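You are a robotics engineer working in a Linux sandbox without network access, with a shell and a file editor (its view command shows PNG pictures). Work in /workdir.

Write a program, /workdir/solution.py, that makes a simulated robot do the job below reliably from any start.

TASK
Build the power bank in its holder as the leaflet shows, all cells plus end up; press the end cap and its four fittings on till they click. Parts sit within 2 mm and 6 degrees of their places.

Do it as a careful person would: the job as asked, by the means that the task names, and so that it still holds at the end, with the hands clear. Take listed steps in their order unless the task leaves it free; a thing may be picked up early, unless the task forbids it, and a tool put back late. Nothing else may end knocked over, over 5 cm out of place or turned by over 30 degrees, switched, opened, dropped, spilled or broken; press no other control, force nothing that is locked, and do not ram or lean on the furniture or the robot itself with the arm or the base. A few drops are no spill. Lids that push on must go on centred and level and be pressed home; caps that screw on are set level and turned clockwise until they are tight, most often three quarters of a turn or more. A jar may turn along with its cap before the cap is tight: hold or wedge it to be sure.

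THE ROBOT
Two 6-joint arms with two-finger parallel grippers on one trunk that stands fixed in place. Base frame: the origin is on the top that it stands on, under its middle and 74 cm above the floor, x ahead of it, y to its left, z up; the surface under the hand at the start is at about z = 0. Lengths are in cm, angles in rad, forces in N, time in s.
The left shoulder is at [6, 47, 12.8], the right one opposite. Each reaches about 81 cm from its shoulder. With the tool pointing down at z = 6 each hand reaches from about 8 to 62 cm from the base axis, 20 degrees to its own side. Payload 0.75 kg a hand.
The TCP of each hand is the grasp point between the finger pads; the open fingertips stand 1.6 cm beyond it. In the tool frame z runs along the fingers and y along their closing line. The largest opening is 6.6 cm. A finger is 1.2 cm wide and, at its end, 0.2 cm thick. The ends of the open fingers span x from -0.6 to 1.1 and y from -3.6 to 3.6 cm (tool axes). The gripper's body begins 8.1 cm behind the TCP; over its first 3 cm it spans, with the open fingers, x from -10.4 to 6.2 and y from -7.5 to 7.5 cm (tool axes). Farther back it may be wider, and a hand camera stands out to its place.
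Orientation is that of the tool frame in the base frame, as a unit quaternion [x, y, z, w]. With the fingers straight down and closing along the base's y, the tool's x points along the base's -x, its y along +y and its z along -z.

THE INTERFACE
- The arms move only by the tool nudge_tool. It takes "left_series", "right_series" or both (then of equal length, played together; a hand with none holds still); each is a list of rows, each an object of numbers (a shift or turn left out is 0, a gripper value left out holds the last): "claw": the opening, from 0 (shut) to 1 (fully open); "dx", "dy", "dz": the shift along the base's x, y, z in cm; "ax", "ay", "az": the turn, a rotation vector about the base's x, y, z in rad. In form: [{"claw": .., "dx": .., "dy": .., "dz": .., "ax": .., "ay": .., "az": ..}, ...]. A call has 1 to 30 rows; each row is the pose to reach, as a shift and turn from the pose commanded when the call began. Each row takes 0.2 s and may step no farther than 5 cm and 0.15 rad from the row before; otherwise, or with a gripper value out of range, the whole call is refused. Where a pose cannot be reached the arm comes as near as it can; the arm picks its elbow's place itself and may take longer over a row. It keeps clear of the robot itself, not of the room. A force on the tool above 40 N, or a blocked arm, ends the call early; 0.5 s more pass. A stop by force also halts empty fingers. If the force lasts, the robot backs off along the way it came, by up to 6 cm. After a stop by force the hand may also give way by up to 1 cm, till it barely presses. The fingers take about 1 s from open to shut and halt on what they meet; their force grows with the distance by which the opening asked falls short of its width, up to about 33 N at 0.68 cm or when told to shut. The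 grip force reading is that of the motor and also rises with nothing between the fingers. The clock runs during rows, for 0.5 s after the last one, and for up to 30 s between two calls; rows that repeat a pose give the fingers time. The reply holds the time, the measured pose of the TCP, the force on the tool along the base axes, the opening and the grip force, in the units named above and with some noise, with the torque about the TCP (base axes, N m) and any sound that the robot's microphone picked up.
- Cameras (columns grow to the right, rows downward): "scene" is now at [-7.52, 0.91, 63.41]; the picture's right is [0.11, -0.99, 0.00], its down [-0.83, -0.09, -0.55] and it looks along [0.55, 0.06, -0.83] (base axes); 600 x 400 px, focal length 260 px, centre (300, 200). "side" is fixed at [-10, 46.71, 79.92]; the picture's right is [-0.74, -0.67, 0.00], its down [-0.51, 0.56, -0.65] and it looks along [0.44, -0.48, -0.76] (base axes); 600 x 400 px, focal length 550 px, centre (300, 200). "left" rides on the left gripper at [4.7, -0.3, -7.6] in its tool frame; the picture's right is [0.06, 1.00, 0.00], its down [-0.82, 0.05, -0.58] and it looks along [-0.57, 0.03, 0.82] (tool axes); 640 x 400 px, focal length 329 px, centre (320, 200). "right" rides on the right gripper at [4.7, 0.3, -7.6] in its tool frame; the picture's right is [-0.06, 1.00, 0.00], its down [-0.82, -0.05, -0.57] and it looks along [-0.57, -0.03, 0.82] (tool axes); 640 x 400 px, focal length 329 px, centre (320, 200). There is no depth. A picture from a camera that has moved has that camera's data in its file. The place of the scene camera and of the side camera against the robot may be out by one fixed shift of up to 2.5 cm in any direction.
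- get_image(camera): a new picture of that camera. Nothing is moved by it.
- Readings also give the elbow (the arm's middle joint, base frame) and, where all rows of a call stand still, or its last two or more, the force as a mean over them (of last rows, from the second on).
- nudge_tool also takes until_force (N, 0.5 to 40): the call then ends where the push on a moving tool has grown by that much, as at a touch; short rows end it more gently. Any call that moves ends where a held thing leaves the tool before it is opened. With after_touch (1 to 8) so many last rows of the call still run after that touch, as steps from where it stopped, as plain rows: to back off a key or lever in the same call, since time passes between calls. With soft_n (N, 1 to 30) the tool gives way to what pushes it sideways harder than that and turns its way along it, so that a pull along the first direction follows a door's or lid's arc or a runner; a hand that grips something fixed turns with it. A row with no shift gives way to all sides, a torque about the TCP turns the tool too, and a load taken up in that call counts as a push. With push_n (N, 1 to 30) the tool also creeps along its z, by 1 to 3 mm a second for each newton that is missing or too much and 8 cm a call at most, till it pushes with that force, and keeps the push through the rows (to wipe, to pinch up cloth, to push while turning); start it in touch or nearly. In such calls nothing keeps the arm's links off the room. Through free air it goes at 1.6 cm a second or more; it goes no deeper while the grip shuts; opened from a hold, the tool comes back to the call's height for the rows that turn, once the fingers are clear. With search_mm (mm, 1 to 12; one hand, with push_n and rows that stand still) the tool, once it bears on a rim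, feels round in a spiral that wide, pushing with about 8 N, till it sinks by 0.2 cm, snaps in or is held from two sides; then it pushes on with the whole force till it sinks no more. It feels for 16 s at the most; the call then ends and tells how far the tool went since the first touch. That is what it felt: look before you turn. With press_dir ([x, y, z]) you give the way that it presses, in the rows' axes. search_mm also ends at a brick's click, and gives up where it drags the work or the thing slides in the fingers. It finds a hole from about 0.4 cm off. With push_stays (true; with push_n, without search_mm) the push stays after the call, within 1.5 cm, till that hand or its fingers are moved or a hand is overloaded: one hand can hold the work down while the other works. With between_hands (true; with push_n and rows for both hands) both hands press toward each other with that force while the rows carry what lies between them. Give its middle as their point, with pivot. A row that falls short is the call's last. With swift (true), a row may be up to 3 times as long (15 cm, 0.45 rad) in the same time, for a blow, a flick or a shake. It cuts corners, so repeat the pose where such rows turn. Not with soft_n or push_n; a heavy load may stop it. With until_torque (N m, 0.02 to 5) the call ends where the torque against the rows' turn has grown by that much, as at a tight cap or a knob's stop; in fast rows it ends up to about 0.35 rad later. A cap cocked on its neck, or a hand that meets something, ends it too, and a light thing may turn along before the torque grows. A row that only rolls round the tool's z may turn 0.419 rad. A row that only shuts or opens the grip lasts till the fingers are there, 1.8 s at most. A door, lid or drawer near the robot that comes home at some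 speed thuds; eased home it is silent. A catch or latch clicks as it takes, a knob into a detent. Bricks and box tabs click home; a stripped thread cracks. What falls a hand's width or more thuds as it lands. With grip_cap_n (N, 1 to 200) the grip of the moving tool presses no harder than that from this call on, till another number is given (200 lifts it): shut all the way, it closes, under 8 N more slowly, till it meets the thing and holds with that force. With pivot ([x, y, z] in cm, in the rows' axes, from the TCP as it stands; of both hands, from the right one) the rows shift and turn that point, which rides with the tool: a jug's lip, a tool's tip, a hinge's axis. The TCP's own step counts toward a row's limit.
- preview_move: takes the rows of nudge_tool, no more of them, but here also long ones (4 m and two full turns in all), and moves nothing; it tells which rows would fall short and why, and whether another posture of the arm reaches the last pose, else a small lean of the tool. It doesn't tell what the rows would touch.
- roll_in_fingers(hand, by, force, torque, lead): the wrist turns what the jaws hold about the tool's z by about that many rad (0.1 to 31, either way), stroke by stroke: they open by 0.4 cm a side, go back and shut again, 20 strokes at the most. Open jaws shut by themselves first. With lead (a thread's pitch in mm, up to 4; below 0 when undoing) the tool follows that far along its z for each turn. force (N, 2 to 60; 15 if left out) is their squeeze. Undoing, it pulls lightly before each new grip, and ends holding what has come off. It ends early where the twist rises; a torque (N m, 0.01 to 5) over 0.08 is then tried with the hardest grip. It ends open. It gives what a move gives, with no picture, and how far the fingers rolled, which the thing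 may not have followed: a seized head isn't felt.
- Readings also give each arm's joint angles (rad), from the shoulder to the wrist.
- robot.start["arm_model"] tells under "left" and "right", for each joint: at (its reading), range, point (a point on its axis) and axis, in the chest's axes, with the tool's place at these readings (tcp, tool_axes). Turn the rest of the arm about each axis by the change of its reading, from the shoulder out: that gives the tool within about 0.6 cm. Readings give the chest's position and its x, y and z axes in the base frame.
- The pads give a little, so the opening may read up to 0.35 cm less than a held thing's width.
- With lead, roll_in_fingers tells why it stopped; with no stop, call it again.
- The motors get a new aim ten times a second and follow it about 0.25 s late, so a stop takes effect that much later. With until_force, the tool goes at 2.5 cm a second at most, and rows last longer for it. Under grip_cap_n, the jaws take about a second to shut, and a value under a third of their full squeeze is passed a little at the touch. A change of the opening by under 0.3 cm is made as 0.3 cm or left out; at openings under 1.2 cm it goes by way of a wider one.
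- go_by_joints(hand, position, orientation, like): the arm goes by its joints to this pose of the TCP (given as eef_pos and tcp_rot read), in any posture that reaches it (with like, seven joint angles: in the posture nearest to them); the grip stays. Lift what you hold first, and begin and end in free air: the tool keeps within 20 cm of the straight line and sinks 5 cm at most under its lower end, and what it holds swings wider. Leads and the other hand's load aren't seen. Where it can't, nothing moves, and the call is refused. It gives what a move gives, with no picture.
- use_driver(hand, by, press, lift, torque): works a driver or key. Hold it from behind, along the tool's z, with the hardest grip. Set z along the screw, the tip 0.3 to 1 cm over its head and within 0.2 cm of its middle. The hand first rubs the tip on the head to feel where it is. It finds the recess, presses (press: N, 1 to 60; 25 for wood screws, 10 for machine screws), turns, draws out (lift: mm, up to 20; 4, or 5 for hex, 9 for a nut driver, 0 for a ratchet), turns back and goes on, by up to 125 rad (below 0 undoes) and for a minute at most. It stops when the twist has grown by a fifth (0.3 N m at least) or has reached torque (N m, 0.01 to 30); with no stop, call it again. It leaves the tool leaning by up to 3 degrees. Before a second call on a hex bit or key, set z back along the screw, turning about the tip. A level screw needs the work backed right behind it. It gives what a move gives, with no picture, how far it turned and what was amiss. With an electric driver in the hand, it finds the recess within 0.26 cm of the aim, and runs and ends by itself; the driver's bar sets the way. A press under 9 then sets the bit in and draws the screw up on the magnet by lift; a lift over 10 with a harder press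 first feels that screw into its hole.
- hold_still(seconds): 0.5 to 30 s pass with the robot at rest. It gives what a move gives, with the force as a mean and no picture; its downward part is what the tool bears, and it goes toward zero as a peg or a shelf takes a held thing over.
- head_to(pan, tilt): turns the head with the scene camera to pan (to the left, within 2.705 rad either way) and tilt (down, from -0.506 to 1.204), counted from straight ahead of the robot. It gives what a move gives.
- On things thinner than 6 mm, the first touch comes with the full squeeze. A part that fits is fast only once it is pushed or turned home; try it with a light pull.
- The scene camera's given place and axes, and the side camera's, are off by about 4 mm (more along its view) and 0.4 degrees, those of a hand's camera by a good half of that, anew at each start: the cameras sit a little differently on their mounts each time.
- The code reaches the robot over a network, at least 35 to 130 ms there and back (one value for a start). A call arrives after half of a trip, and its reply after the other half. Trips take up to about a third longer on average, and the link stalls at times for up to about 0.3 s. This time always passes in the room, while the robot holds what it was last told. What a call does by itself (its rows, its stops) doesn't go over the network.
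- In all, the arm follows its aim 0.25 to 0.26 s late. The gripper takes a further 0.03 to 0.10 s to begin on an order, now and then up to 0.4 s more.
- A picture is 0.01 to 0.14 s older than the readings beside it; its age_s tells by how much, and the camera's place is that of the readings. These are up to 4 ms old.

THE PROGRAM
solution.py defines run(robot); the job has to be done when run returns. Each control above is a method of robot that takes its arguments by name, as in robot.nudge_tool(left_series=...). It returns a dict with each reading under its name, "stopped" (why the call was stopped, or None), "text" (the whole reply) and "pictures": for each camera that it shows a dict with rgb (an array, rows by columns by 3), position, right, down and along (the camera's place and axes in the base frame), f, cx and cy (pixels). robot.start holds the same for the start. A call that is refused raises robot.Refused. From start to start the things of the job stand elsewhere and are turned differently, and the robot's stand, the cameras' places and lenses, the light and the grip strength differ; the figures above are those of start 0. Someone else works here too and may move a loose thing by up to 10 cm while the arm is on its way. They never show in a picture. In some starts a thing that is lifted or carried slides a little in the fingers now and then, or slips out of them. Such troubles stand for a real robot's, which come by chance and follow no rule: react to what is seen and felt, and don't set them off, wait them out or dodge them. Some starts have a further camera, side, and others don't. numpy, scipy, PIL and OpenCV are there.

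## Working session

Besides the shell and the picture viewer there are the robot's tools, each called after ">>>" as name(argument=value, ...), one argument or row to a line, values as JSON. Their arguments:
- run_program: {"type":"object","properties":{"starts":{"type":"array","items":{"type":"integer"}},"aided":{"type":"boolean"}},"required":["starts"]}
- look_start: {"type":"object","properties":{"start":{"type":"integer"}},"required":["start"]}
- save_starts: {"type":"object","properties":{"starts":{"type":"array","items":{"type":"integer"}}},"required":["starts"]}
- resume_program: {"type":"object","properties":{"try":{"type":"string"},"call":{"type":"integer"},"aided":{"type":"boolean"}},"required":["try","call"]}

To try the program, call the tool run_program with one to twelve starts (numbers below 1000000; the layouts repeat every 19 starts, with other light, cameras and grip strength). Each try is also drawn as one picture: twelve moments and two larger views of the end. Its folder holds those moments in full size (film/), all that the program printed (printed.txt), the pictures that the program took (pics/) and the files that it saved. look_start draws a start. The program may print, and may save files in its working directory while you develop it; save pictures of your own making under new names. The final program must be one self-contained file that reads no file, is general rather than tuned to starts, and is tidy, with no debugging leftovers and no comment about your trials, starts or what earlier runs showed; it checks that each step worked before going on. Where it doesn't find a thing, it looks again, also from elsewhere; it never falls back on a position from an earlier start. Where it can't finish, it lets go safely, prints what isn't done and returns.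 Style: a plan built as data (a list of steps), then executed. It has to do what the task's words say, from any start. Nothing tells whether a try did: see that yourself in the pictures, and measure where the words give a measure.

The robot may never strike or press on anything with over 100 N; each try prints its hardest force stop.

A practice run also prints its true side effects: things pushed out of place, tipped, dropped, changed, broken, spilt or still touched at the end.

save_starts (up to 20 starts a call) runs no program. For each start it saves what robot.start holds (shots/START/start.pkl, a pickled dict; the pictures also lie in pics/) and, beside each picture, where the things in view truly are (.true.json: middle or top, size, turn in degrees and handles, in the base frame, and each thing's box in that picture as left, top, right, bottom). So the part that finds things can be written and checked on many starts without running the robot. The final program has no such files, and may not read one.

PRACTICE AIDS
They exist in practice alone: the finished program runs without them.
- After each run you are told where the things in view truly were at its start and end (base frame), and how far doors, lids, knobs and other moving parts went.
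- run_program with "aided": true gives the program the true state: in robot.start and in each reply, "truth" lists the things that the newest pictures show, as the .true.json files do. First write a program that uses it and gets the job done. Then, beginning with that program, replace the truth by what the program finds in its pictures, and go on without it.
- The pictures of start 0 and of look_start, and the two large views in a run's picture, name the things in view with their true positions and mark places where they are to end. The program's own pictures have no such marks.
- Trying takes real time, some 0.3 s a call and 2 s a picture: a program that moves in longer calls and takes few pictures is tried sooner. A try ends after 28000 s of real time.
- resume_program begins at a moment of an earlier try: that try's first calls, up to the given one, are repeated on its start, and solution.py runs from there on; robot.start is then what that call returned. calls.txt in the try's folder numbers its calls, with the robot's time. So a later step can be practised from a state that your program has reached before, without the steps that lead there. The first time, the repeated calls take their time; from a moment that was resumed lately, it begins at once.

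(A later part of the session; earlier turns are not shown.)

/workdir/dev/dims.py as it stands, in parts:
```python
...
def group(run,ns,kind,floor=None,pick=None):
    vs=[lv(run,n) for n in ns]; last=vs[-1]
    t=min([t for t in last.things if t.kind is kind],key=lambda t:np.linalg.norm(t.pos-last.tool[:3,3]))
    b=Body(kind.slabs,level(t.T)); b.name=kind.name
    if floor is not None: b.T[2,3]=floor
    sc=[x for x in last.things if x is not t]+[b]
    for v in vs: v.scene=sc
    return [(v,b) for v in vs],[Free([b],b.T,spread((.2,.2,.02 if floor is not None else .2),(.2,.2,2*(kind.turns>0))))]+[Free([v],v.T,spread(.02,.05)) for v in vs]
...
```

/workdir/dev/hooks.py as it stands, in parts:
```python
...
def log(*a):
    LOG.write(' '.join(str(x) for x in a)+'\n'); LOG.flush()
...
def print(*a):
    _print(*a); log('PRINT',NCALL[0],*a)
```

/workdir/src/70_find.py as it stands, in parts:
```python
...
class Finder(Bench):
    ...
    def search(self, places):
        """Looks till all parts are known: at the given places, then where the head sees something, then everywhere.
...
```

```bash
cd /workdir && cat src/50_arm.py src/60_bench.py
```

```text
# ---------------------------------------------------------------- the arms

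class Trouble(Exception):
    """A step went wrong.  `lost` is the thing, if any, whose place is no longer known."""

    def __init__(self, what, lost=None):
        super().__init__(what)
        self.lost = lost


class NoWay(Trouble):
    """The arm cannot get there."""


class Chain:
    """The kinematics of one arm, with the errors of its joint readings."""

    JOINTS = [0, 1, 3, 4, 5, 6]
    UNSURE = np.r_[[2.5 * DEG] * 6, [0.6 * DEG] * 4, [0.5] * 3, [0.4 * DEG] * 3]

    def __init__(self, model, chest):
        self.at, self.range, points, axes = (np.array(model[key], float)[self.JOINTS]
                                             for key in ('at', 'range', 'point', 'axis'))
        self.points, self.axes = apply(chest, points), unit(axes) @ chest[:3, :3].T
        self.home = chest @ pose(model['tcp'], Rotation.from_matrix(np.array(model['tool_axes']).T).as_matrix())
        self.shoulder = self.points[1]
        self.errors = np.zeros(len(self.UNSURE))

    def nominal(self, q):
        """The tool's pose, its Jacobian and the places of the joints, if the readings were true."""
        R, t, axes, points = np.eye(3), np.zeros(3), [], []
        for axis, point, angle in zip(self.axes, self.points, q - self.at):
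            axes.append(R @ axis)
            points.append(R @ point + t)
            R = R @ turn(axis * angle)
            t = points[-1] - R @ point
        T, axes, points = pose(t, R) @ self.home, np.array(axes), np.array(points)
        return T, np.vstack([np.cross(axes, T[:3, 3] - points).T, axes.T]), points

    def bent(self, q, errors=None):
        """The same with the errors: offsets of the joints, their sag under gravity and a shift of the whole arm."""
        errors = self.errors if errors is None else errors
        T, J, _ = self.nominal(q)
        lever = (J[2] - 12 * np.cross(J[3:].T, T[:3, 2])[:, 2]) / 50
        T, J, points = self.nominal(q + errors[:6] + np.r_[0, errors[6:10], 0] * lever)
        return step6(errors[10:]) @ T, J, points

    def tool(self, q):
        return self.bent(q)[0]

    def solve(self, T, q, model=None):
        """The joints near q that bring the tool to T, or None."""
        for _ in range(20):
            now, J, _ = (model or self.bent)(q)
            dq = np.linalg.solve(J + 1e-9 * np.eye(6), gap6(now, T))
            size = np.abs(dq).max()
            q = q + dq * min(1.0, 0.5 / max(size, 1e-9))
            if size < 2e-5:
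                return q
        return None

    def posture(self, T):
        """The joints for T with the elbow up and the wrist bent down, or None if a joint would be near its end."""
        wrist = T[:3, 3] - 20 * T[:3, 2] - self.shoulder
        if np.linalg.norm(wrist) > 59.0:
            return None
        q = self.at.copy()
        before = self.points[4] - self.shoulder
        q[0] = wrap(q[0] + (np.arctan2(wrist[1], wrist[0]) - np.arctan2(before[1], before[0])) * self.axes[0, 2])
        q[1:5] = 0.4, 1.1, 0.0, 1.5
        now, J, _ = self.nominal(q)
        spun = now[:3, :3].T @ T[:3, :3]
        q[5] += np.arctan2(spun[1, 0] - spun[0, 1], spun[0, 0] + spun[1, 1]) * np.sign(J[3:, 5] @ now[:3, 2])
        q = self.solve(T, q)
        if q is None:
            return None
        q[5] = wrap(q[5])
        return q if self.usable(q, 0.08) else None

    def usable(self, q, margin):
        """Whether the posture is clear of the joints' ends and of awkward folds, with the elbow over the stand."""
        inside = (q > self.range[:, 0] + margin).all() and (q < self.range[:, 1] - margin).all()
        elbow = abs(self.shoulder[1]) + (8.0 - 30.6 * np.sin(q[1] + 0.2)) * np.sin(q[0]) + 3 * abs(np.cos(q[0]))
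        bent = q[2] > 0.25 + 3.5 * margin and q[4] > 0.2 + margin and abs(q[3]) < 1.8 - margin
        return inside and bent and elbow < 58.5 - 6 * margin


class Arm:
    """Moves one arm.  Friction keeps each joint behind its aim, so the aim is set that far ahead (`slack`)."""

    BAND = np.array([2.2, 14.0, 6.0, 3.5, 7.0, 3.5]) * 1e-3
    GIVE = np.array([0, 5.0, 5.0, 0, 20.0, 0]) * 1e-5  # rad for each N cm

    def __init__(self, robot, side):
        self.robot, self.side = robot, side
        start = robot.start
        chest = pose(start['chest position'], Rotation.from_matrix(np.array(start['chest axes']).T).as_matrix())
        self.chain = Chain(start['arm_model'][side], chest)
        self.slack = np.zeros(6)
        self.held = self.grip = self.settled = None
        self.clicked = False
        self.take(start)
        self.full = self.width
        self.mount = inv(self.read) @ View(start['pictures'][side]).T

    def take(self, reply):
        self.reply = reply
        self.read = pose(reply[self.side + '_eef_pos'], Rotation.from_quat(reply[self.side + '_tcp_rot']).as_matrix())
        q = np.array(reply[self.side + '_joint angles'])[Chain.JOINTS]
        exact = self.chain.solve(self.read, q, self.chain.nominal)
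        self.q = q if exact is None else exact
        self.width, self.force = reply[self.side + '_width'], reply[self.side + '_force']
        if self.held:
            self.held.T = self.T @ self.grip

    @property
    def T(self):
        return self.chain.tool(self.q)

    def bearing(self, point):
        """The direction from the shoulder to the point."""
        return np.arctan2(*(point - self.chain.shoulder)[1::-1])

    def view(self):
        view = View(self.robot.get_image(camera=self.side)['pictures'][self.side], self.T @ self.mount)
        view.hand = Fingers(view, self.mount, self.width)
        return view

    def send(self, rows, width=None):
        """Runs rows of shifts and turns; tells whether they ran to their end."""
        series = [dict(zip(('dx', 'dy', 'dz', 'ax', 'ay', 'az'), map(float, row))) for row in rows]
        if width is not None:
            series = [dict(row, claw=float(np.clip(width / self.full, 0, 1))) for row in series]
        try:
            self.take(self.robot.nudge_tool(**{self.side + '_series': series}))
        except self.robot.Refused as refusal:
            raise NoWay('the %s arm refuses: %s' % (self.side, refusal)) from None
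        heard = str(self.reply.get('heard'))
        self.clicked = (self.clicked or 'snap' in heard or 'click' in heard) and 'pop' not in heard
        if self.reply['stopped']:
            self.slack = np.zeros(6)
        return not self.reply['stopped']

    def jaws(self, width):
        return self.send(np.zeros((2, 6)), width)

    def relax(self):
        """Takes the slack out of the aim, so that the arm does not creep on."""
        row, self.slack = -self.chain.nominal(self.q)[1] @ self.slack, np.zeros(6)
        self.send([row])

    def press(self):
        """Leans straight down, 3 N harder each time, till it clicks; then eases off, but not so far as to pull."""
        J = self.chain.nominal(self.q)[1]
        lean, count = -3 * J[2] * self.GIVE, 0
        while count < 16 and not self.clicked and self.force[2] < 27 and np.linalg.norm(self.force) < 35:
            if not self.send([J @ lean]):
                return
            count += 1
        back = count / 2 if self.clicked else count
        if count and self.send(np.linspace(0, -back * J @ lean, 5)[1:]):
            self.slack = self.slack + (count - back) * lean

    def follow(self, path, width=None, rest=0):
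        """Runs through a list of joint angles, and rests for some rows at its end."""
        path = list(path) + [path[-1]] * rest
        for first in range(0, len(path), 28):
            origin, before, rows = self.chain.tool(self.q + self.slack), path[first - 1] if first else self.q, []
            last = np.zeros(6)
            for q in path[first:first + 28]:
                self.slack = np.where(np.abs(q - before) > 3e-4, np.sign(q - before) * self.BAND, self.slack)
                step = gap6(origin, self.chain.tool(q + self.slack)) - last
                last = last + step / max(1.0, np.linalg.norm(step[:3]) / 4.8, np.linalg.norm(step[3:]) / 0.14)
                rows.append(last)
                before = q
            if not self.send(rows, width):
                return False
        return True

    def error(self, T, point):
        """The shift of a point in the tool's frame, and the turn, that are missing to pose T."""
        return gap6(self.T @ pose(point), T @ pose(point))

    def creep(self, want):
        """A short shift and turn of the tool.  The arm ignores tiny turns, so a turn starts with a wiggle."""
        turning, roll = want[3:].any(), self.T[:3, 2]
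        used, J = np.repeat([1, turning], 3), self.chain.nominal(self.q)[1]
        n = int(np.ceil(max(np.linalg.norm(want[:3]) / 0.5, np.linalg.norm(want[3:]) / 0.05, 0.5)))
        shares, wiggle = np.arange(1, n + 1)[:, None] / n, np.zeros((n + turning, 6))
        if turning:
            shares = np.vstack([shares[:1] / 2, shares])
            wiggle[:-1, 3:] = roll * 0.02
        step = want.copy()
        for _ in range(25):
            rows, slack = shares * step + wiggle, self.slack
            aims = np.linalg.solve(J, rows.T).T
            for change in np.diff(aims, axis=0, prepend=0):
                slack = np.clip(slack + change, -self.BAND, self.BAND)
            step += (want - J @ (aims[-1] - slack + self.slack)) * used
        before = self.q
        if not self.send(rows):
            return False
        went = self.q - before
        self.slack = np.where((np.abs(went) > 4e-3) & (not turning), np.sign(went) * self.BAND, slack)
        return True

    def steer(self, T, point, turning=False, gain=1.0):
        """One short step down that brings a point in the tool's frame to where it is at pose T."""
        want = self.error(T, point) * np.r_[gain, gain, 1, [turning] * 3]
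        want[2] = min(want[2], -0.05)
        want[:3] -= np.cross(want[3:], self.T[:3, :3] @ point)
        if not self.creep(want):
            raise Trouble('the hand met something')
        return self.error(T, point)

    def line(self, T, cm=1.0, q=None):
        """The joint angles along the straight way to T, as far as the arm reaches."""
        path = [self.q if q is None else q]
        start = self.chain.tool(path[0])
        gap = gap6(start, T)
        n = int(np.ceil(max(np.linalg.norm(gap[:3]) / cm, np.linalg.norm(gap[3:]) / 0.07, 0.5)))
        for k in range(1, n + 1):
            q = self.chain.solve(moved(start, gap * k / n), path[-1])
            if q is None or not self.chain.usable(q, 0.02):
                break
            path.append(q)
        return path[1:] or path

    def arc(self, start, goal):
        """The joint angles between two postures, all joints in step, easing in and out."""
        speeds = np.array([self.chain.nominal(q)[1] @ (goal - start) for q in np.linspace(start, goal, 5)])
        n = max(np.linalg.norm(speeds[:, :3], axis=1).max() / 3.0, np.linalg.norm(speeds[:, 3:], axis=1).max() / 0.1)
        steps = np.r_[0.5, np.ones(int(n)), 0.5]
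        return [start + (goal - start) * part for part in np.cumsum(steps) / steps.sum()]
# ---------------------------------------------------------------- the bench: what is where, and how the arms get there

def facing(rot, point, seen_at):
    """The tool's pose, turned as `rot`, that has the point at these tool coordinates."""
    return pose(point - rot[:3, :3] @ seen_at, rot[:3, :3])


class Bench:
    """The two arms and the things that are known."""

    # from where the holder is looked at to calibrate an arm: heading, lean, height, opening
    STATIONS = ((10, 12, 20, 6.6), (0, 8, 11, 6.6), (50, 0, 10, 6.6), (100, -10, 10, 5.2), (-40, 10, 10, 6.6),
                (-85, -10, 10, 4), (0, 35, 10, 6.6), (-25, 20, 15, 2.5), (10, 12, 20, 1))

    def __init__(self, robot):
        self.robot = robot
        self.arms = [Arm(robot, side) for side in ('left', 'right')]
        self.things = list(POLE)

    def all(self, kind):
        return [thing for thing in self.things if thing.kind is kind]

    def one(self, kind):
        return self.all(kind)[0]

    def others(self, *these):
        return [thing for thing in self.things if thing not in these]

    def nearest(self, point):
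        return sorted(self.arms, key=lambda arm: np.linalg.norm(point - arm.chain.shoulder))

    # -- moving

    def fits(self, arm, T, width, *ignored, load=None):
        """The room that the arm has at pose T; less than none if it is out of reach."""
        q = arm.chain.posture(T)
        return -9.0 if q is None else room(arm, q, width, self.others(arm.held, *ignored), load)

    def viewpoints(self, arm, T, point, seen_at, swings=(0, 30, -30, 60, -60, 90, -90)):
        """Free poses, turned much as T, that have the point near these tool coordinates; the likest first."""
        outward = np.cross(unit((point - arm.chain.shoulder) * (1, 1, 0)), EZ)
        for swing, side, farther, lean in product(swings, (1, 0), (0, 2, 4, 7), (0, 8, -8, 16, -16, 25, -25)):
            rot = spin(outward, lean * DEG) @ spin(EZ, swing * DEG) @ T
            look = facing(rot, point, np.multiply(seen_at, (1, side, 1)) + (-0.5 * farther, 0, farther))
            if self.fits(arm, look, arm.full) > 1.0:
                yield look

    def first_view(self, arm, looks, width=None, rest=2):
        """A list with a picture from the first of these poses that the hand can get to, fully open if not told."""
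        for look in islice(looks, 5):
            with suppress(NoWay):
                self.travel(arm, look, width or arm.full, rest)
                return [arm.view()]
        return []

    def look_at(self, arm, T, point, seen_at):
        """A picture of the point, taken with the hand open and turned much as T."""
        for view in self.first_view(arm, self.viewpoints(arm, T, point, seen_at)):
            return view
        raise NoWay('the %s hand cannot get a view' % arm.side)

    def park(self, arm):
        if np.linalg.norm(arm.T[:3, 3] - self.home(arm)[:3, 3]) > 6:
            self.go(arm, self.home(arm), None if arm.held else arm.full, 0)

    def travel(self, arm, T, width=None, rest=2):
        for other in self.arms:
            if other is not arm:
                self.park(other)
        self.go(arm, T, width, rest)

    def go(self, arm, T, width, rest):
        goal = arm.chain.posture(T)
        path = goal is not None and route(arm, goal, max(width or 0, arm.width), self.others(arm.held))
        if not path:
            raise NoWay('the %s arm has no free way' % arm.side)
        if width is not None:
            rest = max(rest, int(abs(width - arm.width) + 1) - len(path))
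        if not arm.follow(path, width, rest):
            raise Trouble('the %s arm was stopped: %s' % (arm.side, arm.reply['stopped']))

    @staticmethod
    def home(arm):
        return tool_pose(arm.chain.shoulder * (1, 0.9, 0) + (18, 0, 24), 0)

    # -- measuring

    def locate(self, views, things, cm, deg, slide=0):
        """Fits the things, as one, to the views.  They may be off by these shifts and turns along and about the
        base axes.  Returns how well the views agree with the result."""
        lead, view = things[0], views[-1]
        if slide:
            edges = [e for e in (Edges(view, thing, self.things) for thing in things) if len(e)]
            if not edges:
                return 0.0
            point = apply(edges[0].body.T, edges[0].p.mean(0))
            jump = pose(view.on_level(view.project(point) + best_slide(edges, slide), point[2]) - point)
            for thing in things:
                thing.T = jump @ thing.T
        turns = np.broadcast_to(deg, 3) * (1, 1, lead.kind.turns > 0 or abs(lead.T[2, 2]) < 0.9)
        frees = [Free(things, pose(lead.middle), spread(cm, turns))]
        for v in views:
            apart = np.linalg.norm(gap6(v.T, view.T) * (0.01, 0.01, 0.01, 1, 1, 1))
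            frees.append(Free([v], v.T, spread(0.01 + 0.15 * apart, 0.04 + 0.3 * apart)))
        poses, start = [v.T for v in views], lead.T
        spans = (8, 6, 4, 3, 2, 2) if slide else (4, 3, 2, 2)
        agreement = pooled(refine(list(product(views, things)), frees, self.things, spans))
        for v, T in zip(views, poses):
            v.T = T
        if not lead.kind.turns:
            lead.T = lead.T @ spin(EZ, -yaw_of(inv(start) @ lead.T))
        return agreement

    def track(self, views, view, things, cm, deg):
        """Adds the view to the list and fits the things to it, if it shows them near their places."""
        before = [thing.T for thing in things]
        best, poses = 0.45, before
        for slide in (0, 10, 30):
            for thing, T in zip(things, before):
                thing.T = T
            overall = self.locate([*views, view], things, cm, deg, slide)
            mark = min(overall, pooled([Edges(view, thing, self.things) for thing in things])) - slide / 300
            if mark > best:
                best, poses = mark, [thing.T for thing in things]
            if best > 0.72:
                break
        for thing, T in zip(things, poses):
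            thing.T = T
        views += [view] * (poses is not before)

    def calibrate(self, arm, first):
        """Looks at the holder from all round and fits the errors of the arm's readings and of its camera's mount."""
        holder, base, chain, mount = self.one(HOLDER), self.one(BASE), arm.chain, arm.mount
        guess = holder.T
        ahead = arm.bearing(holder.pos)
        inward = np.sign(chain.shoulder[1])
        unsure = np.r_[chain.UNSURE, [0.25] * 3, [0.3 * DEG] * 3, np.array([3, 3, 0.1]) * (1 if first else 1e-4)]
        x, shots = np.zeros(len(unsure)), []

        def unpack(x):
            return x[:16], mount @ step6(x[16:22]), guess @ flat(x[22], x[23], 0, x[24])

        def misfit(x):
            errors, camera, place = unpack(x)
            found = [weight @ log6(inv(place @ seen) @ chain.bent(q, errors)[0] @ camera)
                     for q, seen, weight, _ in shots]
            return np.concatenate(found + [shot[3].misfit(camera) * 0.7 for shot in shots[2:]] + [x / unsure])

        for heading, lean, height, width in self.STATIONS:
            aim = np.array([4.7 - (height + 7.6) * np.tan((21 if width > 4.5 else 14) * DEG), 0, height])
            turned = [tool_pose((0, 0, 0), ahead + heading * DEG * inward, (lean + more) * DEG)
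                      for more in (0, 8 if abs(heading) < 90 else -8)]
            options = [raised(facing(rot, base.middle, aim), up) for up in (0, 2, 4) for rot in turned]
            views = self.first_view(arm, (T for T in options if self.fits(arm, T, arm.full) > 1.5), width, 3)
            if not views:
                continue
            view, reach = views[0], (75, 40, 40, 14)[min(len(shots), 3)]
            du, dv = best_slide([Edges(view, thing, self.things) for thing in (holder, base)], reach) / view.f
            view.T = view.T @ step6(np.array([0, 0, 0, dv, -du, 0]))
            free, play = Free([view], view.T, spread(1, 3)), Free([base], base.T, spread((0.03, 0.03, 0), (0, 0, 0.2)))
            edges = refine([(view, holder), (view, base)], [free, play], self.things, (12, 9, 6, 4, 3, 2))
            if edges[0].agreement() < 0.6:
                continue
            weight = np.linalg.inv(np.linalg.cholesky(free.cov + spread(0.008, 0.03)))
            shots.append((arm.q, inv(holder.T) @ view.T, weight, view.hand))
            for shot in shots[2:]:
                shot[3].measure(arm.mount, 9 if len(shots) < 6 else 4)
            x = least_squares(misfit, x, x_scale=unsure, loss='soft_l1', f_scale=1.5, max_nfev=12).x
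            chain.errors, arm.mount, holder.T = unpack(x)
            base.T = raised(holder.T, 0.8)
        if len(shots) < 5:
            raise Trouble('the %s hand could not see the holder well enough' % arm.side)
```

```bash
cd /workdir && sed -n '/STEP 9/,/STEP 11/p' runs/052_start166/log.txt | grep -v "creep\|locate\|stops so far" | cut -c1-170 | head -120; cat dev/hooks.py
```

```text
STEP 9 gauge 734 time 1107 cpu 90
 PICK 734 gauge left [46.33  8.16  1.3 ] tilt 0 gap 1.4 tool z [ 0.   -0.1  -0.99]
  jaws [-0.   1.1 -0.1] mm [0.2 0.  0.2] deg w 1.11
  grip 749 True agree 0.91 moved [0.3 0.  0.1] mm [ 0.1  0.7 -0.1] deg w 1.11
  tips in part [0.11 0.23]
  grip 751 True agree 0.95 moved [-0. -0. -0.] mm [ 0.   0.1 -0. ] deg w 1.11
  grip 753 True agree 0.90 moved [-0.  -0.1  0. ] mm [ 0. -0. -0.] deg w 1.11
  grip 756 True agree 0.87 moved [0. 0. 0.] mm [-0.   0.2  0. ] deg w 1.11
  SINK 770 from [-0.5  0.5  2.2] mm [ 0.  -0.2 -0.1] deg rests 0.21 owed 0.40 now [-0.2 -0.5  2.1] mm [-0.6 -0.4 -0.2] deg
  RANGE -0.00
  grip 774 True agree 0.97 moved [ 0.1  0.  -0.1] mm [ 0.   0.1 -0.1] deg w 1.11
  grip 776 True agree 0.89 moved [ 0. -0.  0.] mm [ 0.   0.1 -0. ] deg w 1.11
  grip 779 True agree 0.86 moved [-0.  -0.1  0. ] mm [-0.   0.1 -0. ] deg w 1.11
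  SINK 809 from [ 0.3 -0.1  4.7] mm [-0.3 -0.   0.5] deg rests 0.21 owed 0.52 now [-0.2 -0.1  2.1] mm [-1.  -0.3  0.5] deg
  RANGE -0.01
  grip 813 True agree 0.97 moved [ 0.1  0.1 -0.1] mm [0. 0. 0.] deg w 1.11
  grip 815 True agree 0.93 moved [ 0.   0.1 -0. ] mm [-0.  -0.1  0. ] deg w 1.11
  grip 818 True agree 0.84 moved [ 0.  -0.1  0. ] mm [ 0.   0.3 -0.1] deg w 1.11
  SINK 848 from [ 0.4 -0.6  5.9] mm [-0.4 -0.1  0.2] deg rests 0.29 owed 0.46 now [ 0.4 -0.8  2.9] mm [-0.9 -0.5  0.3] deg
  RANGE 0.05
  grip 852 True agree 0.97 moved [ 0.1  0.1 -0.1] mm [ 0.  -0.4 -0. ] deg w 1.07
  grip 854 True agree 0.96 moved [ 0.  0. -0.] mm [-0.  -0.2  0. ] deg w 1.07
  grip 857 True agree 0.83 moved [-0.  -0.1  0.1] mm [-0.   0.1 -0. ] deg w 1.07
  SINK 871 from [-0.5  0.1  2.6] mm [-0.3  0.1  0. ] deg rests 0.25 owed 0.39 now [ 0.1 -1.1  2.5] mm [-0.6 -0.1 -0.1] deg
  RANGE 0.02
  grip 875 True agree 0.97 moved [ 0.1  0.  -0.2] mm [ 0.   0.2 -0. ] deg w 1.07
  grip 877 True agree 0.96 moved [ 0.  0. -0.] mm [-0.  0.  0.] deg w 1.07
  grip 880 True agree 0.89 moved [-0.  -0.1  0.1] mm [ 0.  -0.2 -0.1] deg w 1.07
  SINK 888 from [-0.2  0.5  2.9] mm [-0.2  0.  -0.3] deg rests 0.21 owed 0.52 now [ 0.3 -0.8  2.1] mm [-0.7 -0.3 -0.2] deg
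  RANGE -0.01
  grip 892 True agree 0.97 moved [ 0.1  0.1 -0.2] mm [0.  0.3 0. ] deg w 1.07
  grip 894 True agree 0.97 moved [-0. -0.  0.] mm [-0.  -0.3  0. ] deg w 1.07
  grip 897 True agree 0.81 moved [ 0.  0. -0.] mm [-0.   0.4 -0. ] deg w 1.07
  SINK 906 from [0.1 0.  4.9] mm [-0.2 -0.1 -0.3] deg rests 0.25 owed 0.45 now [ 0.3 -0.4  2.5] mm [-0.7 -0.4 -0.2] deg
  RANGE 0.02
  grip 910 True agree 0.98 moved [ 0.1  0.  -0.1] mm [ 0.  -0.2 -0. ] deg w 1.07
  grip 912 True agree 0.97 moved [ 0.  0. -0.] mm [-0. -0.  0.] deg w 1.07
  grip 915 True agree 0.84 moved [-0.  -0.1  0.1] mm [ 0.  0. -0.] deg w 1.07
  SINK 923 from [0.5 0.  4.1] mm [-0.1  0.1  0. ] deg rests 0.23 owed 0.42 now [ 1.  -0.7  2.3] mm [-0.4 -0.   0. ] deg
  RANGE 0.01
  grip 927 True agree 0.97 moved [ 0.   0.  -0.1] mm [ 0.  0. -0.] deg w 1.07
  grip 929 True agree 0.97 moved [0. 0. 0.] mm [-0.  -0.3  0. ] deg w 1.07
  grip 932 True agree 0.88 moved [-0.  -0.1  0. ] mm [ 0.   0.3 -0.1] deg w 1.07
  SINK 942 from [-0.4 -0.   4.6] mm [-0.1 -0.1  0.1] deg rests 0.22 owed 0.47 now [-0.2 -0.4  2.2] mm [-0.7 -0.5  0.1] deg
  RANGE 0.00
  grip 946 True agree 0.97 moved [ 0.1  0.1 -0.1] mm [0.  0.1 0. ] deg w 1.07
  grip 948 True agree 0.96 moved [-0.  0.  0.] mm [-0.  -0.4 -0. ] deg w 1.07
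  grip 951 True agree 0.79 moved [-0.  -0.1  0. ] mm [ 0.   0.2 -0.1] deg w 1.07
  SINK 959 from [ 0.  -0.5  6.1] mm [-0.1 -0.   0.1] deg rests 0.26 owed 0.41 now [-0.8 -0.2  2.6] mm [-1.  -0.7  0.1] deg
  RANGE 0.03
  grip 963 True agree 0.97 moved [ 0.1  0.1 -0.2] mm [0.  0.2 0. ] deg w 1.07
  grip 965 True agree 0.96 moved [-0.  0.  0.] mm [ 0.  -0.4  0. ] deg w 1.07
  grip 968 True agree 0.82 moved [-0.  -0.2  0. ] mm [-0.   0.5 -0.1] deg w 1.07
  SINK 1004 from [ 0.3 -0.6  4.2] mm [-0.3  0.2 -0.1] deg rests 0.20 owed 0.39 now [ 0.4 -0.1  2. ] mm [-0.6  0.   0. ] deg
  RANGE -0.01
  grip 1008 True agree 0.98 moved [ 0.1  0.2 -0.2] mm [-0.  -0.1  0.1] deg w 1.07
  grip 1010 True agree 0.95 moved [-0.  -0.1  0. ] mm [-0.  -0.  -0.1] deg w 1.07
  grip 1013 True agree 0.79 moved [-0.  -0.1  0. ] mm [ 0.   0.1 -0.1] deg w 1.07
  SINK 1036 from [0.1 0.3 5.4] mm [-0.2 -0.3 -0.2] deg rests 0.23 owed 0.54 now [ 0.8 -1.3  2.3] mm [-0.7 -0.6 -0.2] deg
  RANGE 0.01
  grip 1040 True agree 0.98 moved [ 0.1  0.2 -0.1] mm [-0.  -0.2  0.1] deg w 1.07
  grip 1042 True agree 0.91 moved [ 0.  -0.1 -0. ] mm [ 0.   0.1 -0. ] deg w 1.07
  grip 1045 True agree 0.85 moved [-0.  -0.1  0. ] mm [-0.   0.3 -0.1] deg w 1.07
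  SINK 1056 from [0.2 0.3 6.1] mm [-0.  -0.4 -0.1] deg rests 0.23 owed 0.53 now [ 0.6 -1.   2.3] mm [-0.5 -0.6 -0.1] deg
  RANGE 0.01
  grip 1060 True agree 0.98 moved [ 0.1  0.2 -0.2] mm [-0.  -0.2  0.1] deg w 1.07
  grip 1062 True agree 0.94 moved [ 0.  0. -0.] mm [-0.  -0.1  0. ] deg w 1.07
  grip 1065 True agree 0.75 moved [-0.  -0.2  0.1] mm [ 0.   0.1 -0.1] deg w 1.07
  SINK 1080 from [ 0.4 -0.4  4.7] mm [-0.3  0.2  0.1] deg rests 0.19 owed 0.40 now [ 0.5 -0.4  1.9] mm [-0.8 -0.   0.2] deg
  jaws [-0.7  1.  -1.8] mm [ 0.3  0.  -0. ] deg w 2.07
RESULT gauge True [ 0.1 -0.3  0.9] mm [ 0.1  0.2 -0. ] deg
SAVED s9.pkl call 1087
STEP 10 sleeve 1087 time 1782 cpu 118
 PICK 1087 sleeve right [ 44.69 -18.23   3.84] tilt 0 gap 1.4 tool z [ 0.    0.18 -0.98]
  jaws [0.3 0.1 0.1] mm [ 0.1 -0.1 -0.1] deg w 2.85
  grip 1103 True agree 0.84 moved [ 0.2  0.2 -0.6] mm [ 0.4 -0.  -0.1] deg w 2.85
  tips in part [4.96 5.14]
  grip 1105 True agree 0.82 moved [-0.2 -0.1 -0. ] mm [ 0.2  0.1 -0.1] deg w 2.85
  grip 1107 True agree 0.84 moved [-0.2  0.1 -0.2] mm [0.1 0.3 0.1] deg w 2.85
  grip 1110 True agree 0.88 moved [ 0.3 -0.1  0.2] mm [-0.2 -0.4 -0.1] deg w 2.85
  SINK 1140 from [ 0.5  0.1 66.5] mm [-0.  -0.3  0.2] deg rests 5.89 owed 0.31 now [ 0.5  0.5 58.9] mm [ 0.1 -0.4  0.1] deg
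  grip 1144 True agree 0.86 moved [ 0. -0.  0.] mm [-0.1  0.   0.1] deg w 2.85
  grip 1146 True agree 0.85 moved [-0.1 -0.  -0.1] mm [0.1 0.1 0. ] deg w 2.85
  grip 1149 True agree 0.87 moved [ 0.1 -0.   0. ] mm [-0.1 -0.1 -0. ] deg w 2.85
  SINK 1171 from [-0.3  0.1 66. ] mm [0.2 0.4 0.1] deg rests 3.64 owed 0.76 now [ 0.1 -0.6 36.4] mm [-0.  -0.5  0.3] deg
  grip 1175 True agree 0.87 moved [-0.1 -0.  -0. ] mm [-0.1  0.1  0. ] deg w 2.81
  grip 1177 True agree 0.82 moved [ 0.  0. -0.] mm [ 0.1 -0.   0. ] deg w 2.81
  grip 1180 True agree 0.87 moved [ 0. -0.  0.] mm [-0.1 -0.  -0. ] deg w 2.81
  SINK 1200 from [ 0.3  0.2 65.4] mm [-0.1 -0.4 -0. ] deg rests 4.90 owed 0.92 now [-1.6  0.2 49. ] mm [0.5 0.1 0.1] deg
  grip 1204 True agree 0.85 moved [-0.1 -0.  -0. ] mm [-0.1  0.1  0. ] deg w 2.81
  grip 1206 True agree 0.85 moved [-0.   0.  -0.1] mm [0.1 0.1 0.1] deg w 2.81
  grip 1209 True agree 0.87 moved [ 0.1 -0.   0.1] mm [-0.1 -0.1 -0. ] deg w 2.81
  SINK 1232 from [ 0.1  0.  65.3] mm [ 0.2 -0.1 -0.3] deg rests 0.06 owed 0.39 now [0.5 1.1 0.6] mm [ 1.9 -1.1 -0.8] deg
  jaws [-0.3 -0.1 -0.1] mm [-0.1  0.1  0.2] deg w 3.74
RESULT sleeve True [ 1.6  0.  -0.3] mm [-0.3 -0.1 -0.3] deg
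SAVED s10.pkl call 1239
STEP 11 end cap 1239 time 2111 cpu 139
import pickle, time, traceback
np.set_printoptions(precision=2,suppress=True,linewidth=200)
LOG=open('log.txt','w'); MOVES=open('moves.pkl','wb'); PICS=[]; T0=time.time(); NCALL=[0]
def log(*a):
    LOG.write(' '.join(str(x) for x in a)+'\n'); LOG.flush()
def v6(g): return '%s mm %s deg'%(np.round(g[:3]*10,1),np.round(g[3:]/DEG,1))
def draw(view,edges,name):
    z=2; im=(np.clip(view.rgb[:,:,::-1],0,1)**.7*255).astype(np.uint8); im=cv2.resize(im,None,fx=z,fy=z,interpolation=cv2.INTER_CUBIC)
    for e in edges:
        if not len(e): continue
        e.measure(2.0); uv=e.project()[0]; err=e.misfit()[0]
        for p,r,s in zip(uv,err,e.sure):
            q=(p+.5)*z-.5
            cv2.circle(im,(int(q[0]*16),int(q[1]*16)),16,(0,255,0) if s>0 and abs(r)<.6 else (0,255,255) if s>0 and abs(r)<1.2 else (0,0,255),-1,cv2.LINE_AA,4)
    cv2.imwrite(name,cv2.rotate(im,cv2.ROTATE_180),[1,85])
_send=Arm.send
def send(self,rows,width=None,**how):
    q0=self.q; r=_send(self,rows,width); NCALL[0]+=1; o=self.reply
    pickle.dump((NCALL[0],self.side,np.array(rows),q0,self.q,torques(self),self.chain.bent(q0)[1],o['t'],bool(o['stopped']),how),MOVES); MOVES.flush()
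    extra={k:v for k,v in o.items() if not k.startswith(('left','right','chest','head','text','pictures','truth')) and k!='t' and not k.startswith('stops') and v}
    if extra or how: log('   call',NCALL[0],how,extra,'F',o[self.side+'_force'])
    return r
Arm.send=send
_view=Arm.view
LASTPOSE={}; QUIET=[0]; BENCH=[None]; LAST=[None]
def flush(v=None):
    if v is not None: draw(v,v.drawn,'o%04d.jpg'%v.n)
def view(self):
    v=_view(self); NCALL[0]+=1; v.n=NCALL[0]; v.side=self.side; v.drawn=[]; b=BENCH[0]
    pickle.dump(dict(png=cv2.imencode('.png',np.round(v.rgb*255).astype(np.uint8))[1],T=v.T,f=v.f,mount=self.mount,width=self.width,tool=self.T,side=self.side,
        held=b.things.index(self.held) if self.held else None,things=[(t.kind.name,t.kind.size,t.T,t.built) for t in b.things]),open('v%04d.pkl'%v.n,'wb'))
    return v
Arm.view=view
_init=Bench.__init__
def init(self,robot): _init(self,robot); BENCH[0]=self; START0[0]=robot.start
Bench.__init__=init
_refine=refine
def refine(pairs,*a,**k):
    e=_refine(pairs,*a,**k); v=pairs[-1][0]
    if hasattr(v,'n') and not QUIET[0]: v.drawn=[x for x in v.drawn if not any(x.body is y.body for y in e)]+[x for x in e if x.view is v]
    return e
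def torques(a):
    J=a.chain.nominal(a.q)[1]; return J.T@np.r_[np.array(a.reply[a.side+'_force'])/100,a.reply[a.side+'_moment']]
_steer=Arm.steer
def steer(self,T,point,turning=False,gain=1.):
    r=_steer(self,T,point,turning,gain); log('   creep',NCALL[0],'T' if turning else ' ','z %.2f'%T[2,3],'err',v6(-r),'F',self.reply[self.side+'_force']); return r
Arm.steer=steer
_locate=Bench.locate
def locate(self,views,things,*a,**k):
    T=things[0].T; r=_locate(self,views,things,*a,**k)
    if QUIET[0]: return r
    flush(views[-1]); LASTPOSE[id(things[0])]=things[0].T
    log('  locate',views[-1].n,things[0].kind.name,'agree %.2f'%r,'moved',v6(gap6(T,things[0].T)),'at',things[0].pos,'tilt %.1f'%(tilt_of(things[0].T)/DEG)); return r
Bench.locate=locate
_cg=Builder.check_grip
def check_grip(self,arm,view,*a,**k):
    g=arm.grip; r=None
    try: r=_cg(self,arm,view,*a,**k)
    finally:
        e=Edges(view,arm.held,self.things); view.drawn=[x for x in view.drawn if x.body is not arm.held]+[e]; flush(view)
        log('  grip',view.n,r,'agree %.2f'%e.agreement(),'moved',v6(gap6(np.eye(4),pose(-PAD)@arm.grip@inv(g)@pose(PAD))),'w',arm.width)
    return r
Builder.check_grip=check_grip
KINDS={k.name:k for k in (MAT,WALL,LEAFLET,RACK,HOLDER,BASE,CELL,SPACER,STRIP,BOARD,GAUGE,SLEEVE,CAP,RED,YELLOW,COVER)}
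def save(b,name,**more):
    al=b.others(UNSEEN)
    pickle.dump(dict(things=[(t.kind.name,t.kind.size,t.T,t.built) for t in al[2:]],
        arms=[(a.chain.errors,a.mount,a.slack,a.full,al.index(a.held) if a.held else None,a.grip) for a in b.arms],
        model={k:START0[0][k] for k in ('arm_model',)},n=NCALL[0],head=b.head,**more),open(name,'wb'))
    log('SAVED',name,'call',NCALL[0])
START0=[None]
def restore(robot,cls=None):
    import base64
    s=pickle.loads(base64.b64decode(STATE)); st=robot.start
    for k,v in s['model'].items(): st[k]=v
    pics=st.setdefault('pictures',{})
    n=0
    for side in ('left','right'):
        if side not in pics: pics[side]=robot.get_image(camera=side)['pictures'][side]; n+=1
    START0[0]=st
    b=Builder(robot,Counter(x.kind for x in PLAN)); NCALL[0]=s['n']+n; b.head=s['head']
    for name,size,T,built in s['things']:
        t=Thing(KINDS.get(name) or Kind(name,size,[]),T); t.built=built and name!='holder'; b.things.append(t)
    for a,(e,m,sl,f,h,g) in zip(b.arms,s['arms']):
        a.chain.errors,a.mount,a.slack,a.full,a.grip=e,m,sl,f,g; a.held=None if h is None else b.things[h]
    b.one(MAT).T[2,3]=0
    return b,s

def wrap_method(cls,name):
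    def deco(f):
        old=getattr(cls,name); static=isinstance(cls.__dict__[name],staticmethod)
        new=lambda *a,**k: f(old,*a,**k)
        setattr(cls,name,staticmethod(new) if static else new)
    return deco
@wrap_method(Finder,'identify')
def _(old,self,views,kinds,near=None):
    QUIET[0]+=1
    try: r=old(self,views,kinds,near)
    finally: QUIET[0]-=1
    if r:
        t=self.things[-1]; es=[Edges(v,t,self.things) for v in views]
        log('  FOUND',t.kind.name,t.middle,'z %.2f tilt %.0f yaw %.0f'%(t.pos[2],tilt_of(t.T)/DEG,yaw_of(t.T)/DEG),['%.2f'%e.agreement() for e in es])
        for v,e in zip(views,es):
            if hasattr(v,'n'): v.drawn.append(e); flush(v)
    return r
@wrap_method(Finder,'take_stock')
def _(old,self,views,point):
    log('EXAMINE',point,views[0].side,[v.n for v in views]); before=list(self.things); [flush(v) for v in views]; old(self,views,point)
    for t in before:
        if t not in self.things: log('  DROPPED',t.kind.name,t.middle)
@wrap_method(Finder,'overview')
def _(old,self):
    v=old(self); NCALL[0]+=1; pickle.dump(dict(png=cv2.imencode('.png',np.round(v.rgb*255).astype(np.uint8))[1],T=v.T,f=v.f,side='scene',held=None,tool=None,
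        things=[(t.kind.name,t.kind.size,t.T,t.built) for t in self.things]),open('v%04d.pkl'%NCALL[0],'wb')); log('OVERVIEW',NCALL[0]); return v
@wrap_method(Finder,'find_fixtures')
def _(old,self):
    NCALL[0]+=1; old(self); log('CALIBRATED',self.one(HOLDER).pos,'head',v6(log6(self.head)),[a.chain.errors[:6]/DEG for a in self.arms],'time %.0f'%(time.time()-T0)); save(self,'cal.pkl')
@wrap_method(Finder,'read_poles')
def _(old,self,cell,views):
    log('  POLES',[v.n for v in views],'tilt %.0f'%(tilt_of(cell.T)/DEG),[[m and round(float(m),2) for m in (plus_mark(v,cell,e,self.things) for v in views)] for e in (1,0)]); return old(self,cell,views)
@wrap_method(Builder,'sink')
def _(old,arm,T,point,depth,**k):
    e0=-arm.error(T,point); r=old(arm,T,point,depth,**k); log('  SINK',NCALL[0],'from',v6(e0),'rests %.2f owed %.2f'%r,'now',v6(-arm.error(T,point))); return r
@wrap_method(Arm,'press')
def _(old,self):
    T=self.T; n=NCALL[0]; old(self); log('  PRESS',NCALL[0]-n-1,'steps, clicked',self.clicked,v6(gap6(T,self.T)))
@wrap_method(Arm,'jaws')
def _(old,self,w):
    T=self.T; old(self,w); log('  jaws',v6(gap6(T,self.T)),'w',self.width)
@wrap_method(Builder,'pick')
def _(old,self,m):
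    T=m.thing.T@m.hold; log(' PICK',NCALL[0],m.thing.kind.name,m.arm.side,m.thing.middle,'tilt %.0f'%(tilt_of(m.thing.T)/DEG),'gap',m.gap,'tool z',T[:3,2]); old(self,m); log('  tips in part',apply(inv(m.arm.grip),TIPS)[:,2])
@wrap_method(Builder,'set_down')
def _(old,self,m,goal):
    log(' SETDOWN',NCALL[0],m.thing.kind.name,goal[:3,3]); old(self,m,goal)
@wrap_method(Builder,'inspect')
def _(old,self,m,step):
    ok=False
    try: old(self,m,step); ok=True
    finally: log('RESULT',step.kind.name,ok,v6(log6(inv(self.goal(step)@m.turn)@LASTPOSE[id(m.thing)])) if id(m.thing) in LASTPOSE else '')
@wrap_method(Builder,'push_home')
def _(old,self,m,step):
    log(' PUSHHOME',NCALL[0]); old(self,m,step)
@wrap_method(Builder,'correct_range')
def _(old,arm,lower):
    log('  RANGE %.2f'%lower); old(arm,lower)
@wrap_method(Bench,'track')
def _(old,self,views,view,*a):
    old(self,views,view,*a)
    if view not in views: log('  UNUSED',view.n)
@wrap_method(Builder,'do')
def _(old,self,step):
    i=[k for k,x in enumerate(PLAN) if x is step][0]; log('STEP',i,step.kind.name,NCALL[0],'time %.0f cpu %.0f'%(time.time()-T0,time.process_time()))
    try: r=old(self,step)
    except Exception as e:
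        log(traceback.format_exc())
        raise e if isinstance(e,Trouble) else Trouble('CRASH %r'%e)
    save(self,'s%d.pkl'%i,step=i); return r
@wrap_method(Finder,'search')
def _(old,self,*a):
    n=NCALL[0]; old(self,*a)
    if NCALL[0]>n+2: log('SEARCHED time %.0f cpu %.0f'%(time.time()-T0,time.process_time())); save(self,'f%d.pkl'%NCALL[0],step=sum(t.built for t in self.things)-2)
_print=print
def print(*a):
    _print(*a); log('PRINT',NCALL[0],*a)
```

```bash
cd /workdir && cat > /tmp/st.py <<'E'
import re,glob,sys
for kind in ('gauge','red','yellow','port','sleeve'):
  print('==',kind)
  for d in sorted(glob.glob('runs/03[789]_*')+glob.glob('runs/05[12]_*')):
    try: L=open(d+'/log.txt').read()
    except: continue
    for part in re.split(r'(?=^STEP )',L,flags=re.M):
        h=part.split('\n')[0]
        if h.startswith('STEP') and kind in h:
            out=[]
            for l in part.split('\n'):
                if 'tips in part' in l: out.append('t'+re.findall(r'[-\d.]+',l)[0])
                if 'SINK' in l: out.append(re.search(r'rests (\S+)',l).group(1))
                if 'PUSHHOME' in l: out.append('|P')
                if 'PRESS' in l: out.append('C' if 'True' in l else 'n')
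                if 'RESULT' in l and kind=='gauge': out.append('z'+re.findall(r'[-\d.]+',l)[2])
            if kind in('gauge',) or len(out)>6 or (kind=='sleeve' and len(out)>3): print(d[5:],' '.join(out))
E
python /tmp/st.py
```

```text
== gauge
037_start128 t0.27 0.04 z0.5
037_start129 t0.26 0.02 z0.4
037_start130 t0.2 0.10 z0.6
037_start131 t0.22 0.03 z0.1
037_start132 t0.33 -0.00 z0.8
037_start133 t0.44 0.02 z0.1
037_start134 t0.3 0.00 z0.4
038_start135 t0.18 0.15 z0.5
038_start136 t0.26 0.05 z0.3
038_start137 t0.18 0.07 z0.7
038_start138 t0.2 0.08 z0.7
038_start139 t0.52 -0.04 z0.1
038_start140 t0.18 0.16 0.18 0.18 0.31 0.10 z0.6
038_start141 t0.14 0.15 0.24 0.23 0.24 0.17 0.25 0.22 0.29 0.13 z0.2
038_start142 t0.3 0.04 z0.4
039_start143 t0.33 -0.04 z-0.2
039_start144 t0.36 0.04 z1.1
039_start145 t0.29 0.01 z0.4
039_start146 t0.19 0.16 z0.2
039_start149 t0.41 0.03 z0.1
039_start150 t0.31 -0.03 z-0.2
051_start151 t0.15 0.12 z0.8
051_start152 t0.33 0.06 z0.4
051_start153 t0.37 -0.06 z0.6
051_start154 t0.26 0.02 z0.1
051_start155 t0.4 -0.01 z0.
051_start156 t0.46 0.03 z0.4
051_start157 t0.4 -0.04 z0.4
051_start158 t0.18 0.11 z0.4
052_start159 t0.31 0.05 z0.5
052_start160 t0.33 -0.01 z0.1
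052_start161 t0.39 -0.02 z0.6
052_start163 t0.33 -0.01 z0.2
052_start164 t0.39 0.03 z0.4
052_start165 t0.3 0.07 z0.6
052_start166 t0.11 0.21 0.21 0.29 0.25 0.21 0.25 0.23 0.22 0.26 0.20 0.23 0.23 0.19 z0.9
== red
038_start141 t0.57 0.44 0.52 0.55 0.52 0.51 0.04 |P 0.11 C
052_start164 t0.91 0.25 n |P 0.64 n |P 0.60 n |P 0.60 n
== yellow
039_start150 t0.62 0.24 n |P 0.61 n |P 0.08 C
== port
037_start128 t1.6 -0.29 t0.47 -0.14 -0.01 t0.27 -0.01 t0.76 0.19 C
037_start128 t0.5 0.03 t0.51 0.04 t0.65 -0.00 C
037_start133 t0.41 -0.08 t0.11 0.00 t0.7 0.04 C
037_start134 t0.46 -0.20 t1.45 0.02 t0.43 -0.04 t0.61 -0.01 C
039_start145 t1.15 -0.36 t0.51 0.56 0.82 0.32 |P 0.11 C
051_start152 t0.98 -0.07 t0.54 0.45 0.10 |P 0.31 C
== sleeve
037_start134 t4.95 -0.03 t5.23 0.05
052_start166 t4.96 5.89 3.64 4.90 0.06
```

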